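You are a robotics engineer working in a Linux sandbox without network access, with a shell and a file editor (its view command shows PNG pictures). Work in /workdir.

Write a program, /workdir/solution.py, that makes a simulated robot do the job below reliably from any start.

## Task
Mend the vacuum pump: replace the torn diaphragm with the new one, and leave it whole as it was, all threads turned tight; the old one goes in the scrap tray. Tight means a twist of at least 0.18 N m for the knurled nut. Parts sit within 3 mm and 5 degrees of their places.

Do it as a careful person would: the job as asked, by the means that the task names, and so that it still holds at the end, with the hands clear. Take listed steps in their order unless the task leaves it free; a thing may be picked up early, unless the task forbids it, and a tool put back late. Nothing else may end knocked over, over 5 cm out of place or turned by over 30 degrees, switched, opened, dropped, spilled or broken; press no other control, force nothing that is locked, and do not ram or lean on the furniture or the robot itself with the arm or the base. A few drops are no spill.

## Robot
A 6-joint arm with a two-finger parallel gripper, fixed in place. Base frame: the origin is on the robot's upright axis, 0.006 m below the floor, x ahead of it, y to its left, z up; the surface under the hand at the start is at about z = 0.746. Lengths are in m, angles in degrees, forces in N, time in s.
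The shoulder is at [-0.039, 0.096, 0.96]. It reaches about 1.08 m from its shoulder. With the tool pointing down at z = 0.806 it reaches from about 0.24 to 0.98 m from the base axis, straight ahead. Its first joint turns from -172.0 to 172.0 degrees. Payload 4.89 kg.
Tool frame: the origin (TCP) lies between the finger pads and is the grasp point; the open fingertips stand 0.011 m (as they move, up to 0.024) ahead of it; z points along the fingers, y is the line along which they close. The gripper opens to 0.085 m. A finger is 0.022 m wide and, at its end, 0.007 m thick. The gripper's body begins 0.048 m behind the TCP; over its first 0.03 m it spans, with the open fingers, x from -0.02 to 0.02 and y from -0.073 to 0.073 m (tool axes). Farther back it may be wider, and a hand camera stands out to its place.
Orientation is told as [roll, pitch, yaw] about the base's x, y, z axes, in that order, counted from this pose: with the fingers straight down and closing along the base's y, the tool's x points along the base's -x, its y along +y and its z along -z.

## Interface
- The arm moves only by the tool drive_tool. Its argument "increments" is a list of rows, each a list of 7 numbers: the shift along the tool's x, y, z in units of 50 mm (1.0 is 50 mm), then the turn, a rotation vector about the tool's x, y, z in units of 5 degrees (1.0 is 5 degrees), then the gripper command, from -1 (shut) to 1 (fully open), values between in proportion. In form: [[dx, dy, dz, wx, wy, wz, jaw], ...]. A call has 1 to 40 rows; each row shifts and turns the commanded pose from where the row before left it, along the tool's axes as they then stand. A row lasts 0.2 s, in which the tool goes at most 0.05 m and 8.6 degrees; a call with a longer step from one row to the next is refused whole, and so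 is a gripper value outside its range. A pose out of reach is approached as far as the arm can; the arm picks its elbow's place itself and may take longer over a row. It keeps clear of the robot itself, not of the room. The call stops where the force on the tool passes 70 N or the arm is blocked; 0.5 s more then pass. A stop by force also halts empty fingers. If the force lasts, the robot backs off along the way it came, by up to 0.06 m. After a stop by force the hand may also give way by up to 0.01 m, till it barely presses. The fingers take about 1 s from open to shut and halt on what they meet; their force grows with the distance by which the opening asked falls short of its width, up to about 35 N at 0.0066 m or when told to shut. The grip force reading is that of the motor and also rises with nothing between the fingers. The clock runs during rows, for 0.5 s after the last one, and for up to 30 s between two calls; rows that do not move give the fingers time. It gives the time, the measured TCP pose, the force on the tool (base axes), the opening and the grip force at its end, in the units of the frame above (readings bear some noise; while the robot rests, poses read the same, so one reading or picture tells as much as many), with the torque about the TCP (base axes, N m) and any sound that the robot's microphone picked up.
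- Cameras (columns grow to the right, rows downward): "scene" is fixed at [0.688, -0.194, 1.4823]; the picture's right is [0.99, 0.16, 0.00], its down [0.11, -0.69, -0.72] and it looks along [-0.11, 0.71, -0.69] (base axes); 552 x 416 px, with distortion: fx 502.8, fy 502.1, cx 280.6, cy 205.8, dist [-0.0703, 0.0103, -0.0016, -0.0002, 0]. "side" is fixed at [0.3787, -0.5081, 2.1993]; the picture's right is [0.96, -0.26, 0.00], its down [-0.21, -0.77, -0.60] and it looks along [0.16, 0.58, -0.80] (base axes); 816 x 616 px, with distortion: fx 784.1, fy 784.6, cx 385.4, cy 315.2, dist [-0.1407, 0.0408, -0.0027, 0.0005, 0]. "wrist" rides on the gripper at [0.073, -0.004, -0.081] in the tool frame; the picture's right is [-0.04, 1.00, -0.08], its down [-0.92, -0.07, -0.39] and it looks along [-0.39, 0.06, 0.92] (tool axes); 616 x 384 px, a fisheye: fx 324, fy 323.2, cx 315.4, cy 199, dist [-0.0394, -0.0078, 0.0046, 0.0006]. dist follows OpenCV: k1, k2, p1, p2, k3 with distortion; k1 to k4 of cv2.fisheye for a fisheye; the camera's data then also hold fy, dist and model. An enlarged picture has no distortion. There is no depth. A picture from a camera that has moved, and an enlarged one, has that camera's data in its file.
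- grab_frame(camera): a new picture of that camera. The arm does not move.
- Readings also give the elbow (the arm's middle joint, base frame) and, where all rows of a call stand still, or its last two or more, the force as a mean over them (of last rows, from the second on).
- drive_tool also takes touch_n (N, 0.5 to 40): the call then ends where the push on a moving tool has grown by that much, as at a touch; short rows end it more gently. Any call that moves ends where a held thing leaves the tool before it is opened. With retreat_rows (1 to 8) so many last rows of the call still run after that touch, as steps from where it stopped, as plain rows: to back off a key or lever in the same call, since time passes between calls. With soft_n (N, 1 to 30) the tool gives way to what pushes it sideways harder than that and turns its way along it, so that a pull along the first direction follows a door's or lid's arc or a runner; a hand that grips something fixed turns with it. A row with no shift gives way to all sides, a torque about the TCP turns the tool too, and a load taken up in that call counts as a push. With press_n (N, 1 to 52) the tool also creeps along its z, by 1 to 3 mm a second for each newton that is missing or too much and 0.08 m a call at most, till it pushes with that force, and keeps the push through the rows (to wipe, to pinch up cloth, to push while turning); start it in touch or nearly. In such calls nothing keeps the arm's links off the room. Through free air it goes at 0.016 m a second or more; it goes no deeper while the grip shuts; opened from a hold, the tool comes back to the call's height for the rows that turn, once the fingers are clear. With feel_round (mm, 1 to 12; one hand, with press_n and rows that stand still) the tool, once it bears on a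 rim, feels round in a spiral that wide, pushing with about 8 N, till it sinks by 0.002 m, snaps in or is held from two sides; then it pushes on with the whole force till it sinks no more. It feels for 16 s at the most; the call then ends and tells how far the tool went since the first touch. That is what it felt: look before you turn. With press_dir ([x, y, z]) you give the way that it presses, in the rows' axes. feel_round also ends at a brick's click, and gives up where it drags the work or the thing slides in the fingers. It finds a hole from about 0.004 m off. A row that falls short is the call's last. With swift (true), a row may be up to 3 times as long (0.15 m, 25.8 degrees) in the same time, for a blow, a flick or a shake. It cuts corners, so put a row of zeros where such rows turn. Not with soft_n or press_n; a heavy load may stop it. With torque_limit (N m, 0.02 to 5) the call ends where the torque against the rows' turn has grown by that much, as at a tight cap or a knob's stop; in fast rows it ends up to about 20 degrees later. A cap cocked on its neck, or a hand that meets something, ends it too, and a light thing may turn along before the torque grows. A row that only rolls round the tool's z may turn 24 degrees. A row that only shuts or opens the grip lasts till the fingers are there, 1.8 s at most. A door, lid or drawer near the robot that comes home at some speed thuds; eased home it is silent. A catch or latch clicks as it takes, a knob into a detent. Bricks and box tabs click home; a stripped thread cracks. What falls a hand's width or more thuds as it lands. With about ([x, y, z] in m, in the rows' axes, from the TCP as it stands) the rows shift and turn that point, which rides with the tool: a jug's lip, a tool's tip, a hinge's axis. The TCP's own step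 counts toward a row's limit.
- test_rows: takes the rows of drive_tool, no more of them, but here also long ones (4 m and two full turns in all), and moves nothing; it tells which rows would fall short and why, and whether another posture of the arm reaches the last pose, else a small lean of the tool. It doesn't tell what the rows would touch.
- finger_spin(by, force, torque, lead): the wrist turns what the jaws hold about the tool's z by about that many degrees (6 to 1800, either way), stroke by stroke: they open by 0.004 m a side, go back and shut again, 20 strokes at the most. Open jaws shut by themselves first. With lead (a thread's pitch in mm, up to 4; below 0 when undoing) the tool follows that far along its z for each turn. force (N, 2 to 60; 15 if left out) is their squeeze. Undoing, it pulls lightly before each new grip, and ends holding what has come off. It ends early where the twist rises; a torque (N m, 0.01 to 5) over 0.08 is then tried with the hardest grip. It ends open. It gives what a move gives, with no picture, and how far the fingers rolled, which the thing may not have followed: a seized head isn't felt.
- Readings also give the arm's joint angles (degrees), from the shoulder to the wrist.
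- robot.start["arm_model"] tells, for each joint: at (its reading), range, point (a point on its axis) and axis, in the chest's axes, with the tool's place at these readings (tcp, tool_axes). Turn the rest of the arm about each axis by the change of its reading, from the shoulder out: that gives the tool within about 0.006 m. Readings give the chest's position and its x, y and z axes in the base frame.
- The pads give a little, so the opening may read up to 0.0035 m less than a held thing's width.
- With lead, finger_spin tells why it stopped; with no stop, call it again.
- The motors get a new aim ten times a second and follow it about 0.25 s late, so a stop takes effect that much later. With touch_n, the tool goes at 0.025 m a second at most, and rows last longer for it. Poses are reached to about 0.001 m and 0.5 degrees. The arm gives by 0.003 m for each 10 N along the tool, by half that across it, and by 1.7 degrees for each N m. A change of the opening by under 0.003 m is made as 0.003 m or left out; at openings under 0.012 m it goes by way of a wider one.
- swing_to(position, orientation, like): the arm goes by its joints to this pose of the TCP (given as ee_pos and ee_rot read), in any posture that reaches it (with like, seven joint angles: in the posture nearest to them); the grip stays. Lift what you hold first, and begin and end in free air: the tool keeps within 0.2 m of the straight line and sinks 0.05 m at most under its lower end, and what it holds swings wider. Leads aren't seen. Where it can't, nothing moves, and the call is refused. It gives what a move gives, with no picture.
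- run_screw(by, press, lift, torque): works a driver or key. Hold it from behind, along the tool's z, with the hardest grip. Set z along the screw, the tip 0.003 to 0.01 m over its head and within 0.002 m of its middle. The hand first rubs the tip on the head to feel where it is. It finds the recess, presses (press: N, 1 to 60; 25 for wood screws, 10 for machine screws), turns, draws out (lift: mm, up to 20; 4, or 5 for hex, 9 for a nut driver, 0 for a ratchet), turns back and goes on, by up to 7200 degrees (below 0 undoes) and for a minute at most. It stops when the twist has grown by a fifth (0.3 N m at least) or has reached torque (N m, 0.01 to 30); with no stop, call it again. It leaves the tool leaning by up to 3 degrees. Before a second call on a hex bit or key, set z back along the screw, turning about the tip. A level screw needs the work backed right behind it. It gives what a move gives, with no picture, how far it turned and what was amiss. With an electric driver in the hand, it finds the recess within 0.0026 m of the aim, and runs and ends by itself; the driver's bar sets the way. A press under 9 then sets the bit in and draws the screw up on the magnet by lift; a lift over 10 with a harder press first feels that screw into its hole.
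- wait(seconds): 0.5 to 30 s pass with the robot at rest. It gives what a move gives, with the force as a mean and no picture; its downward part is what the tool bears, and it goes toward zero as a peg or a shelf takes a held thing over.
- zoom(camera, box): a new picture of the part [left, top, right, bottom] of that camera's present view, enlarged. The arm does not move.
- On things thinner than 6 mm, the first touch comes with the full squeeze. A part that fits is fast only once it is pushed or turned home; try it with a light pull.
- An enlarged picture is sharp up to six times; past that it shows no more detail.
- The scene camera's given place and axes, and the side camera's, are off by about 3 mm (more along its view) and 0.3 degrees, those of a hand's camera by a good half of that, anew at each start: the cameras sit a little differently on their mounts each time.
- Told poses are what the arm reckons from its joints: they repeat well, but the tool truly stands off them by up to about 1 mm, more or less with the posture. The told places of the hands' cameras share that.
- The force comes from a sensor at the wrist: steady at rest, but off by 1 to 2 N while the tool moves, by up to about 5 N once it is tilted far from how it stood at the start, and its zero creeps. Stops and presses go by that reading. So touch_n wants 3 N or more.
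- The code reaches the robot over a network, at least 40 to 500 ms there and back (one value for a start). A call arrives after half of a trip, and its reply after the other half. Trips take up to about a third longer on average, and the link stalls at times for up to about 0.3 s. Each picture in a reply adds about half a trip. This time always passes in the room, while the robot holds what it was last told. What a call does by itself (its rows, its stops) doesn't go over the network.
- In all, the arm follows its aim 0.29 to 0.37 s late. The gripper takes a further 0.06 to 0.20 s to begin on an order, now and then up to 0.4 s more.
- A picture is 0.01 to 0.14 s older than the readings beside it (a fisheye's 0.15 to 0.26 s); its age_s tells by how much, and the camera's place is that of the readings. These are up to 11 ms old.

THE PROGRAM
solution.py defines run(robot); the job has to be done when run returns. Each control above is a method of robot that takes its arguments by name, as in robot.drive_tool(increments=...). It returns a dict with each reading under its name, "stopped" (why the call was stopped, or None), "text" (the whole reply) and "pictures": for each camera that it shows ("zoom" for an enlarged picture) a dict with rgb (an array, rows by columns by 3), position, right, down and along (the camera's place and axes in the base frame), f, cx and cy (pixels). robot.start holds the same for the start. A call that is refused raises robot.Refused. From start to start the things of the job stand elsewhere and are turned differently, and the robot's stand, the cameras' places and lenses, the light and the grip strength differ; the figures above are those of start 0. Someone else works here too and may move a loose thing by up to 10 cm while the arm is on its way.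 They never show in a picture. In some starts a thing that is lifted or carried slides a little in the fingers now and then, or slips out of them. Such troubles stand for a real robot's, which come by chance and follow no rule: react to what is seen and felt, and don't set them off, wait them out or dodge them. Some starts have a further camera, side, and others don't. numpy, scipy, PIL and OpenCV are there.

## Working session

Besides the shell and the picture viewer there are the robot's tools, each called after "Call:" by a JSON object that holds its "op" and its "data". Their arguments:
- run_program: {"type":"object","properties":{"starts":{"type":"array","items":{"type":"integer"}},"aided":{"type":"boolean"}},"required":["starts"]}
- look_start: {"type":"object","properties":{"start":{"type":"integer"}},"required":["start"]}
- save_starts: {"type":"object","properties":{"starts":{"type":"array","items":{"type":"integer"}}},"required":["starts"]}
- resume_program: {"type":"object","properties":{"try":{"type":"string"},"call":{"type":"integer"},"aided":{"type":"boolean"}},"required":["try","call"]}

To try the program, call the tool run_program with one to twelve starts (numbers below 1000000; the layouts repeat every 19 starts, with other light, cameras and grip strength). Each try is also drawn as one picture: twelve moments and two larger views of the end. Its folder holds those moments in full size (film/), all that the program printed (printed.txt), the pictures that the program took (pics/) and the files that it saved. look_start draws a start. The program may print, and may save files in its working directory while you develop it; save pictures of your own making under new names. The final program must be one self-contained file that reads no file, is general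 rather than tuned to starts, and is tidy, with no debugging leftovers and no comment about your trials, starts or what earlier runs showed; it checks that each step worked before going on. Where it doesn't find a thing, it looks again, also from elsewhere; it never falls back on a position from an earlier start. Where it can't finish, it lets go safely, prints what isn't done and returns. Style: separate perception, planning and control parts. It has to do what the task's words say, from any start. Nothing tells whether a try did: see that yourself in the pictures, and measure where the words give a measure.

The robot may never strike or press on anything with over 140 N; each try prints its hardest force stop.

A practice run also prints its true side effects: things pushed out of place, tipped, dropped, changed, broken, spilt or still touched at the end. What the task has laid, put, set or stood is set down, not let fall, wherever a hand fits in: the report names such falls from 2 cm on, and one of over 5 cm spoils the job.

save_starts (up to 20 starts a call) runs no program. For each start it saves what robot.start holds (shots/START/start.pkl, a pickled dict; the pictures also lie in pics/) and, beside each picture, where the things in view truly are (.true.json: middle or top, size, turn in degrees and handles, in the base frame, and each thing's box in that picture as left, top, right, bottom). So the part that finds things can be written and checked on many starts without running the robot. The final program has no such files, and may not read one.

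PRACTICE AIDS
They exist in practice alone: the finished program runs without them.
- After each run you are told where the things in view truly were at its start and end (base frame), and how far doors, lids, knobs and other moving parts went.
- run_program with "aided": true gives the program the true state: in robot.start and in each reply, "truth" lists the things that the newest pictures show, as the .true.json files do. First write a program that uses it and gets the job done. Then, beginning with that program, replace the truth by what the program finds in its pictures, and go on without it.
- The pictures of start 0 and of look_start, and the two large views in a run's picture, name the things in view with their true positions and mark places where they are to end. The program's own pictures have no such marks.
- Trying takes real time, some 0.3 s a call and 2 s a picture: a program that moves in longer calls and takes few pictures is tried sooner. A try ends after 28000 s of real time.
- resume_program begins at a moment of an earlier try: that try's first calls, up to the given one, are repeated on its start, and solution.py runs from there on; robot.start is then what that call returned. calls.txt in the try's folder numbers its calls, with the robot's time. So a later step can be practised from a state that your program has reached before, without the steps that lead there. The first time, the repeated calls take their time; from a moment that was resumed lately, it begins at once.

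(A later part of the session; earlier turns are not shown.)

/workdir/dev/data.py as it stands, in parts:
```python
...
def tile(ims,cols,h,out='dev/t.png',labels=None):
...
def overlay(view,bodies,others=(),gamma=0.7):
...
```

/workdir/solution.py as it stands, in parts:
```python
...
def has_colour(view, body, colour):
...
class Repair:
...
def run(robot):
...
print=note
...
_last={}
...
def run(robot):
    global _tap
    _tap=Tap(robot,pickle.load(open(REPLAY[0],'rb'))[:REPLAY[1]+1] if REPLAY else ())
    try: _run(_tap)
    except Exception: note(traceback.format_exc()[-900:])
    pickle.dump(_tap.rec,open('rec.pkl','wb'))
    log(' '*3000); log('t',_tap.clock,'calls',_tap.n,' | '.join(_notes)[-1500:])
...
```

Call:
{"op": "run_program", "data": {"starts": [1,7], "aided": true}}

```text
start 1: the program ran to its end; ended at 241 s after 119 calls; force stops 0; side effects: none; picture: runs/012_start1/film.png
truly, at the start (base frame, m): new diaphragm middle [0.582, -0.171, 0.748], turned 44.0 degrees; pump head middle [0.616, -0.069, 0.803], turned -89.0 degrees; knurled nut middle [0.615, -0.03, 0.825], turned 19.0 degrees; knurled nut middle [0.623, -0.093, 0.824], turned 25.0 degrees; scrap tray top [0.707, -0.203, 0.743], turned 152.0 degrees; pump leaflet middle [0.914, -0.023, 0.882], turned -90.0 degrees; scrap tray middle [0.707, -0.203, 0.752], turned 152.0 degrees
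truly, at the end (base frame, m): new diaphragm middle [0.486, -0.065, 0.748], turned -16.0 degrees; pump head middle [0.616, -0.069, 0.803], turned -89.0 degrees; knurled nut middle [0.615, -0.03, 0.825], turned 6.0 degrees; knurled nut middle [0.623, -0.093, 0.824], turned 8.0 degrees; scrap tray top [0.707, -0.203, 0.743], turned 152.0 degrees; scrap tray middle [0.707, -0.203, 0.752], turned 152.0 degrees; pump leaflet middle [0.914, -0.023, 0.882], turned -90.0 degrees; brown banana plug middle [0.659, -0.323, 0.745], turned 60.0 degrees; yellow banana plug middle [0.584, -0.34, 0.745], turned 81.0 degrees
                                                                                                                                                                                                                                                                                                                                                                                                                                                                                                                                                                                                                                                                                                                                                                                                                                                                                                                                                                                                                                                                                                                                                                                                                                                                                                                                                                                                                                                                                                                                                                                                                                                                                                                                                                                                                                                    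                                                                                                                                                                                                                                                                                                                                                                                                                                                                                                                                                                                
t 241.0 calls 119 motor-side nut (-0.04, np.float64(14.900000000000006), '') | hose-side nut (-0.04, np.float64(14.899999999999977), '') | The pump is mended.

start 7: the program ran to its end; ended at 317 s after 118 calls; force stops 0; side effects: none; picture: runs/012_start7/film.png
truly, at the start (base frame, m): new diaphragm middle [0.8, -0.454, 0.741], turned 134.0 degrees; pump head middle [0.58, -0.185, 0.801], turned -101.0 degrees; knurled nut middle [0.588, -0.143, 0.825], turned -101.0 degrees; knurled nut middle [0.584, -0.213, 0.825], turned -101.0 degrees; scrap tray top [0.58, -0.339, 0.735], turned -113.0 degrees; pump leaflet middle [0.859, -0.145, 0.858], turned -107.0 degrees
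truly, at the end (base frame, m): new diaphragm middle [0.452, -0.153, 0.741], turned 135.0 degrees; pump head middle [0.58, -0.185, 0.801], turned -101.0 degrees; knurled nut middle [0.588, -0.143, 0.825], turned -102.0 degrees; knurled nut middle [0.584, -0.213, 0.825], turned -103.0 degrees; scrap tray top [0.58, -0.339, 0.735], turned -113.0 degrees; scrap tray middle [0.58, -0.339, 0.743], turned -113.0 degrees; pump leaflet middle [0.859, -0.145, 0.858], turned -107.0 degrees; yellow banana plug middle [0.494, -0.454, 0.737], turned 49.0 degrees; white banana plug middle [0.623, -0.469, 0.737], turned 52.0 degrees
                                                                                                                                                                                                                                                                                                                                                                                                                                                                                                                                                                                                                                                                                                                                                                                                                                                                                                                                                                                                                                                                                                                                                                                                                                                                                                                                                                                                                                                                                                                                                                                                                                                                                                                                                                                                                                           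                                                                                                                                                                                                                                                                                                                                                                                                                                                                                                                                                                                                          
t 316.9 calls 118 motor-side nut (0.13, np.float64(15.099999999999966), '') | hose-side nut (0.1, np.float64(15.0), '') | The pump is mended.
```

```bash
cd /workdir && wc -l src/*; grep -v '^  ' runs/012_start1/printed.txt; grep -v '^  ' runs/012_start7/printed.txt;  grep '^  [0-9]' runs/012_start7/printed.txt | sed -n '15,32p;96,118p' | cut -c1-200
```

```text
  277 src/1_geometry.py
   43 src/2_shapes.py
  243 src/3_vision.py
  212 src/4_finders.py
  198 src/5_planning.py
  155 src/6_control.py
  342 src/7_job.py
 1470 total
===== finding the pump call 0 t 0
# pump_candidates 10.0s
# confirm_pump 0.4s sup [0.69] fits 1
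# confirm_pump 0.4s sup [0.73] fits 1
# gauge_pump 2.0s [0.6154, -0.0615, 0.7406] -89.1 0.926 [-2.3, 2.5, 0.1] [0.0, 0.03, -0.08] sup [0.69, 0.74, 0.81, 0.75] fits 5
# raise_camera 0.0s -2.3
===== finding the scrap tray and the new diaphragm call 23 t 45.3
# survey 0.9s [0.693, -0.197, 0.738] [0.579, -0.17, 0.738]
# inspect 0.3s motor-side nut sup [0.93] fits 1 [0.616, -0.0285, 0.8137] moved [1.1, 1.5, 0.3] home [-1.5, 1.1, 0.3] tilt 3.9 err [0.6, 1.0, -1.1] true tilt 0
# recognise 10.1s (0.43, [0.669, -0.169, 0.805], 172.0) (0.32, [0.589, -0.019, 0.81], 93.0) (0.23, [0.638, -0.026, 0.816], 94.0)
# inspect 10.2s pump head sup [0.14] fits 26 NONE
# recognise 31.9s (0.76, [0.584, -0.007, 0.76], 91.0) (0.71, [0.585, -0.077, 0.762], 89.0) (0.31, [0.623, 0.013, 0.779], 94.0)
# inspect 0.2s pump head sup [0.6] fits 50 [0.5729, -0.008, 0.7621] moved [0.3, -0.5, 2.2] home [-54.1, -41.7, -29.1] tilt 91.3 err [-32.1, 68.5, -41.5] true tilt 0
# recognise 2.5s (0.99, [0.582, -0.17, 0.736], 180.0) (0.0, [0.593, -0.127, 0.744], 138.0) (0.0, [0.608, -0.152, 0.746], 138.0)
# inspect 2.8s new diaphragm sup [0.34] fits 23 [0.5824, -0.1701, 0.745] moved [3.0, -0.2, 6.7] home [108.1, -34.6, -39.6] tilt 179.9 err [0.5, 0.9, -12.2] true tilt 0
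# fit_load 0.0s sup [0.85] fits 1 shift [-1.1, -1.1, 0.9] at [-1.4, -0.0, 17.3] axis [-1.6, -0.0] err [1.2, 0.8, -14.0] true tilt 2
# lower 0.0s short -8.2
# inspect 0.6s new diaphragm sup [0.98] fits 1 [0.4859, -0.0643, 0.7446] moved [-0.5, -0.3, -3.6] home [0.9, -129.6, -40.0] tilt 179.4 err [-0.1, 0.6, -12.6] true tilt 0
===== checking that both nuts are tight call 90 t 187.3
!! motor-side nut (-0.04, np.float64(14.900000000000006), '')
!! hose-side nut (-0.04, np.float64(14.899999999999977), '')
!! The pump is mended.
t 241.0 calls 119 motor-side nut (-0.04, np.float64(14.900000000000006), '') | hose-side nut (-0.04, np.float64(14.899999999999977), '') | The pump is mended.
===== finding the pump call 0 t 0
# pump_candidates 11.9s
# confirm_pump 0.4s sup [0.74] fits 1
# confirm_pump 0.4s sup [0.71] fits 1
# gauge_pump 1.9s [0.5819, -0.1774, 0.7335] -101.0 1.028 [0.5, -0.4, -2.0] [-0.12, -0.18, 0.09] sup [0.78, 0.74, 0.85, 0.79] fits 5
# raise_camera 0.0s -3.3
===== finding the scrap tray and the new diaphragm call 18 t 50.3
# survey 0.8s [0.575, -0.338, 0.73] [0.8, -0.456, 0.73]
# inspect 0.3s motor-side nut sup [0.93] fits 1 [0.5896, -0.1429, 0.812] moved [1.0, 0.1, -1.5] home [-0.3, 1.0, -1.5] tilt 2.1 err [1.2, 0.2, -1.7] true tilt 0
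# recognise 10.5s (0.33, [0.577, -0.144, 0.815], 88.0) (0.24, [0.558, -0.212, 0.818], 90.0)
# inspect 10.7s pump head sup [0.17] fits 26 NONE
# recognise 30.9s (0.67, [0.582, -0.178, 0.803], 2.0) (0.48, [0.564, -0.095, 0.754], 90.0) (0.37, [0.558, -0.321, 0.741], 2.0)
# recognise 11.1s (0.3, [0.618, -0.126, 0.812], 90.0) (0.3, [0.58, -0.181, 0.802], 172.0) (0.14, [0.548, -0.242, 0.816], 82.0)
# inspect 11.2s pump head sup [0.19] fits 75 NONE
# recognise 10.5s (0.55, [0.613, -0.099, 0.734], 175.0) (0.43, [0.555, -0.147, 0.756], 86.0) (0.24, [0.538, -0.092, 0.752], 90.0)
# inspect 10.7s pump head sup [0.37] fits 26 [0.6131, -0.0979, 0.7467] moved [61.6, -5.0, -7.6] home [-84.0, 15.5, -42.2] tilt 174.6 err [31.8, 77.9, -65.9] true tilt 0
# inspect 0.4s new diaphragm sup [0.95] fits 1 [0.8, -0.4537, 0.7303] moved [0.1, 2.2, 0.1] home [229.8, 266.6, -51.3] tilt 0.9 err [-0.1, 0.4, -0.4] true tilt 0
# fit_load 0.0s sup [0.96] fits 1 shift [-1.2, 0.2, 0.8] at [-1.0, 0.1, 34.6] axis [0.5, 0.4] err [0.8, 0.1, -1.0] true tilt 0
# lower 0.0s short -0.4
# inspect 0.4s new diaphragm sup [0.98] fits 1 [0.4519, -0.1525, 0.73] moved [-0.7, 0.6, 0.1] home [0.3, -132.3, -51.7] tilt 0.7 err [-0.1, 0.7, -0.7] true tilt 0
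===== checking that both nuts are tight call 90 t 248.6
!! motor-side nut (0.13, np.float64(15.099999999999966), '')
!! hose-side nut (0.1, np.float64(15.0), '')
!! The pump is mended.
t 316.9 calls 118 motor-side nut (0.13, np.float64(15.099999999999966), '') | hose-side nut (0.1, np.float64(15.0), '') | The pump is mended.
  15 drive_ 3 t 42.7 0.5818 -0.1769 0.8561 R -0.1 0.0 -100.9 F -0.2 0.4 0.2 Tz 0.01 op 0.0 27.5 j6 68.1 
  16 drive_ 18 touch_=4.0 t 46.7 0.5818 -0.177 0.8375 R -0.1 0.0 -100.9 F 0.6 -0.2 0.4 Tz 0.02 op 0.0 27.5 j6 68.1 stopped in row 15: TOUCH
  17 drive_ 6 touch_=4.0 t 48.3 0.5818 -0.177 0.8375 R -0.1 0.0 -100.9 F 0.5 -0.1 0.9 Tz 0.02 op 0.0 27.9 j6 68.1 stopped in row 3: TOUCH
  18 drive_ 4 t 50.3 0.5815 -0.1768 0.8974 R 0.0 -0.1 -100.9 F 0.2 0.1 -0.6 Tz -0.01 op 0.0 28.0 j6 68.1 
  19 drive_ 14 t 54.2 0.4534 -0.153 1.0744 R -0.3 -0.2 -11.2 F 0.4 0.7 -0.5 Tz 0.0 op 0.0 27.3 j6 -28.5 
  20 grab_frame wrist
  21 drive_ 3 t 57.3 0.4451 -0.1506 1.0754 R 0.1 0.2 -10.7 F 0.9 -0.3 0.0 Tz 0.01 op 0.0 27.6 j6 -29.6 
  22 grab_frame wrist
  23 drive_ 9 t 61.1 0.6466 -0.1589 0.9968 R 0.3 -0.2 -15.1 F -0.2 0.0 0.0 Tz 0.0 op 0.0 28.1 j6 -13.0 
  24 drive_ 1 t 63.3 0.6466 -0.159 0.9969 R 0.3 -0.2 -15.0 F 0.0 -0.1 -0.1 Tz 0.0 op 0.0501 0.1 j6 -13.0 
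  25 zoom wrist [238, 10, 347, 119]
  26 drive_ 5 t 66.0 0.6002 -0.146 0.9063 R -0.1 0.1 -15.0 F 0.5 -0.1 0.2 Tz 0.01 op 0.0501 0.1 j6 -13.9 
  27 zoom wrist [221, 81, 375, 235]
  28 drive_ 13 t 70.5 0.5702 -0.2369 0.9728 R 0.1 -0.1 -101.1 F 0.3 0.1 -0.2 Tz 0.0 op 0.0501 0.1 j6 62.4 
  29 drive_ 1 t 72.3 0.5703 -0.2368 0.9728 R 0.1 -0.1 -101.1 F 0.3 0.5 -0.2 Tz 0.0 op 0.0739 0.0 j6 62.4 
  30 zoom wrist [186, 0, 399, 213]
  31 drive_ 5 t 75.0 0.5794 -0.1884 0.901 R 0.0 0.0 -101.0 F 0.3 -0.3 -0.1 Tz 0.0 op 0.0739 0.1 j6 67.1 
  32 drive_ 3 t 76.8 0.58 -0.1894 0.8833 R 0.0 0.0 -101.0 F 0.4 0.0 -0.2 Tz 0.01 op 0.0739 0.0 j6 67.0 
  96 drive_ 3 t 260.8 0.5893 -0.1429 0.8751 R -0.3 -0.3 -15.1 F 0.0 0.0 0.3 Tz 0.01 op 0.0417 0.2 j6 -14.1 
  97 drive_ 3 t 262.5 0.589 -0.1427 0.8753 R 0.0 0.1 -15.1 F 0.1 -0.3 0.3 Tz 0.01 op 0.0417 0.0 j6 -14.1 
  98 drive_ 8 touch_=6.0 t 265.2 0.5888 -0.1425 0.8452 R 0.0 0.0 -15.1 F 0.1 0.2 0.5 Tz 0.01 op 0.0417 0.1 j6 -14.1 
  99 drive_ 3 t 266.9 0.5887 -0.1425 0.8451 R 0.0 0.1 -15.1 F 0.0 0.0 0.4 Tz 0.0 op 0.0417 0.0 j6 -14.1 
  100 drive_ 3 t 268.6 0.59 -0.1428 0.845 R 0.0 0.1 -14.6 F -0.2 0.2 0.4 Tz 0.0 op 0.0417 0.2 j6 -14.6 
  101 drive_ 3 t 270.4 0.589 -0.1435 0.8451 R 0.0 0.0 -15.1 F -0.2 0.2 0.4 Tz 0.0 op 0.0417 0.1 j6 -14.2 
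  102 drive_ 1 t 272.1 0.5891 -0.1432 0.8451 R 0.0 0.1 -15.1 F 1.0 1.7 0.2 Tz 0.03 op 0.0255 38.7 j6 -14.2 
  103 drive_ 30 torque=0.25 t 280.0 0.5892 -0.1435 0.845 R -0.1 0.0 -30.2 F -0.3 0.2 0.3 Tz -0.1 op 0.0244 39.2 j6 0.9 
  104 drive_ 1 t 281.7 0.5892 -0.1435 0.8451 R -0.1 0.0 -30.2 F -0.4 0.3 0.3 Tz -0.01 op 0.0412 0.0 j6 0.9 
  105 drive_ 6 t 284.1 0.5891 -0.1431 0.8853 R -0.1 0.0 -30.2 F 0.2 0.0 -0.7 Tz -0.02 op 0.0412 0.1 j6 0.9 
  106 drive_ 3 t 286.0 0.589 -0.1433 0.9002 R -0.1 0.0 -30.2 F 0.2 0.2 -0.2 Tz -0.01 op 0.0412 0.1 j6 0.9 
  107 drive_ 5 t 288.1 0.5836 -0.2128 0.9002 R 0.1 0.0 -14.8 F 0.1 0.4 0.1 Tz -0.01 op 0.0412 0.1 j6 -21.0 
  108 drive_ 3 t 289.9 0.5833 -0.2132 0.8769 R 0.0 0.0 -15.3 F 0.1 -0.1 0.1 Tz 0.0 op 0.0412 0.0 j6 -20.6 
  109 drive_ 3 t 291.6 0.5833 -0.2132 0.877 R 0.0 0.0 -14.8 F 0.3 -0.3 0.6 Tz 0.0 op 0.0412 0.0 j6 -21.1 
  110 drive_ 3 t 293.3 0.5839 -0.2139 0.8758 R 0.0 0.0 -14.8 F -0.6 0.3 0.3 Tz 0.0 op 0.0412 0.0 j6 -21.1 
  111 drive_ 3 t 295.0 0.5831 -0.2131 0.8769 R 0.0 0.0 -15.3 F 0.1 -0.1 0.1 Tz 0.0 op 0.0412 0.1 j6 -20.6 
  112 drive_ 8 touch_=6.0 t 297.7 0.5835 -0.2132 0.8466 R 0.0 0.0 -15.3 F -0.1 0.2 0.6 Tz 0.01 op 0.0412 0.0 j6 -20.6 
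  113 drive_ 3 t 299.5 0.5834 -0.2132 0.8466 R 0.0 0.0 -14.8 F -0.3 -0.1 0.4 Tz 0.01 op 0.0412 0.2 j6 -21.1 
  114 drive_ 1 t 301.4 0.5828 -0.2134 0.8469 R 0.1 0.0 -14.8 F -0.4 2.1 0.6 Tz 0.07 op 0.0255 38.9 j6 -21.2 
  115 drive_ 30 torque=0.25 t 310.1 0.5831 -0.2133 0.8468 R 0.0 -0.1 -29.8 F -0.4 0.5 0.2 Tz -0.03 op 0.0249 39.0 j6 -6.1 
  116 drive_ 1 t 311.8 0.5831 -0.2133 0.8468 R 0.1 -0.1 -29.9 F -0.3 0.0 0.5 Tz 0.0 op 0.0417 0.1 j6 -6.1 
  117 drive_ 6 t 314.1 0.5828 -0.2131 0.8866 R 0.1 -0.1 -29.9 F -0.1 0.2 0.0 Tz -0.02 op 0.0417 0.1 j6 -6.1 
  118 drive_ 8 t 316.9 0.583 -0.2133 1.0917 R 0.1 -0.1 -29.9 F 0.0 -0.2 -0.6 Tz -0.01 op 0.0417 0.1 j6 -6.0 
```

```bash
cd /workdir && cat > dev/r1.py <<'EOF'
import sys,pickle,builtins; sys.path.insert(0,'dev'); sys.path.insert(0,'.')
from data import *
import solution as S
S.log=lambda *a:None
class R: 
    class Refused(Exception): pass
ims=[]
c=S.confirm; insp=S.Repair.inspect; state={}
def confirm(views,guess,colour,others):
    r=c(views,guess,colour,others)
    if state.get('first'):
        state['first']=False; b=r[1]
        print(colour,round(r[0],2),S._last['sup'],[S.has_colour(v,b,colour) for v in views],np.round((b.position-guess.position)*1000,1),round(b.tilt,1))
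        ims.extend(overlay(v,[b],others) for v in views)
    return r
def inspect(*a): state['first']=True; return insp(*a)
S.confirm=confirm; S.Repair.inspect=inspect
S.REPLAY=('runs/012_start1/rec.pkl',200); S.run(R())
tile(ims,4,450)
EOF
python dev/r1.py; rm -f rec.pkl
```

```text
steel 0.93 [0.92786885] [True, True] [1.1 1.5 0.3] 3.9
black 0.0 [0.82644628] [np.True_, np.True_] [ 0.  -0.4 -1.1] 0.3
black 0.6 [0.60245902] [np.True_, np.True_] [ 0.3 -0.5  2.2] 91.3
blue 0.6 [0.59512195] [np.True_, np.True_] [ 3.  -0.2 -5.3] 0.3
blue 0.98 [0.98054475] [np.True_, np.True_] [-0.5 -0.3 -3.6] 179.4
!! motor-side nut (-0.04, np.float64(14.900000000000006), '')
!! hose-side nut (-0.04, np.float64(14.899999999999977), '')
!! The pump is mended.
```

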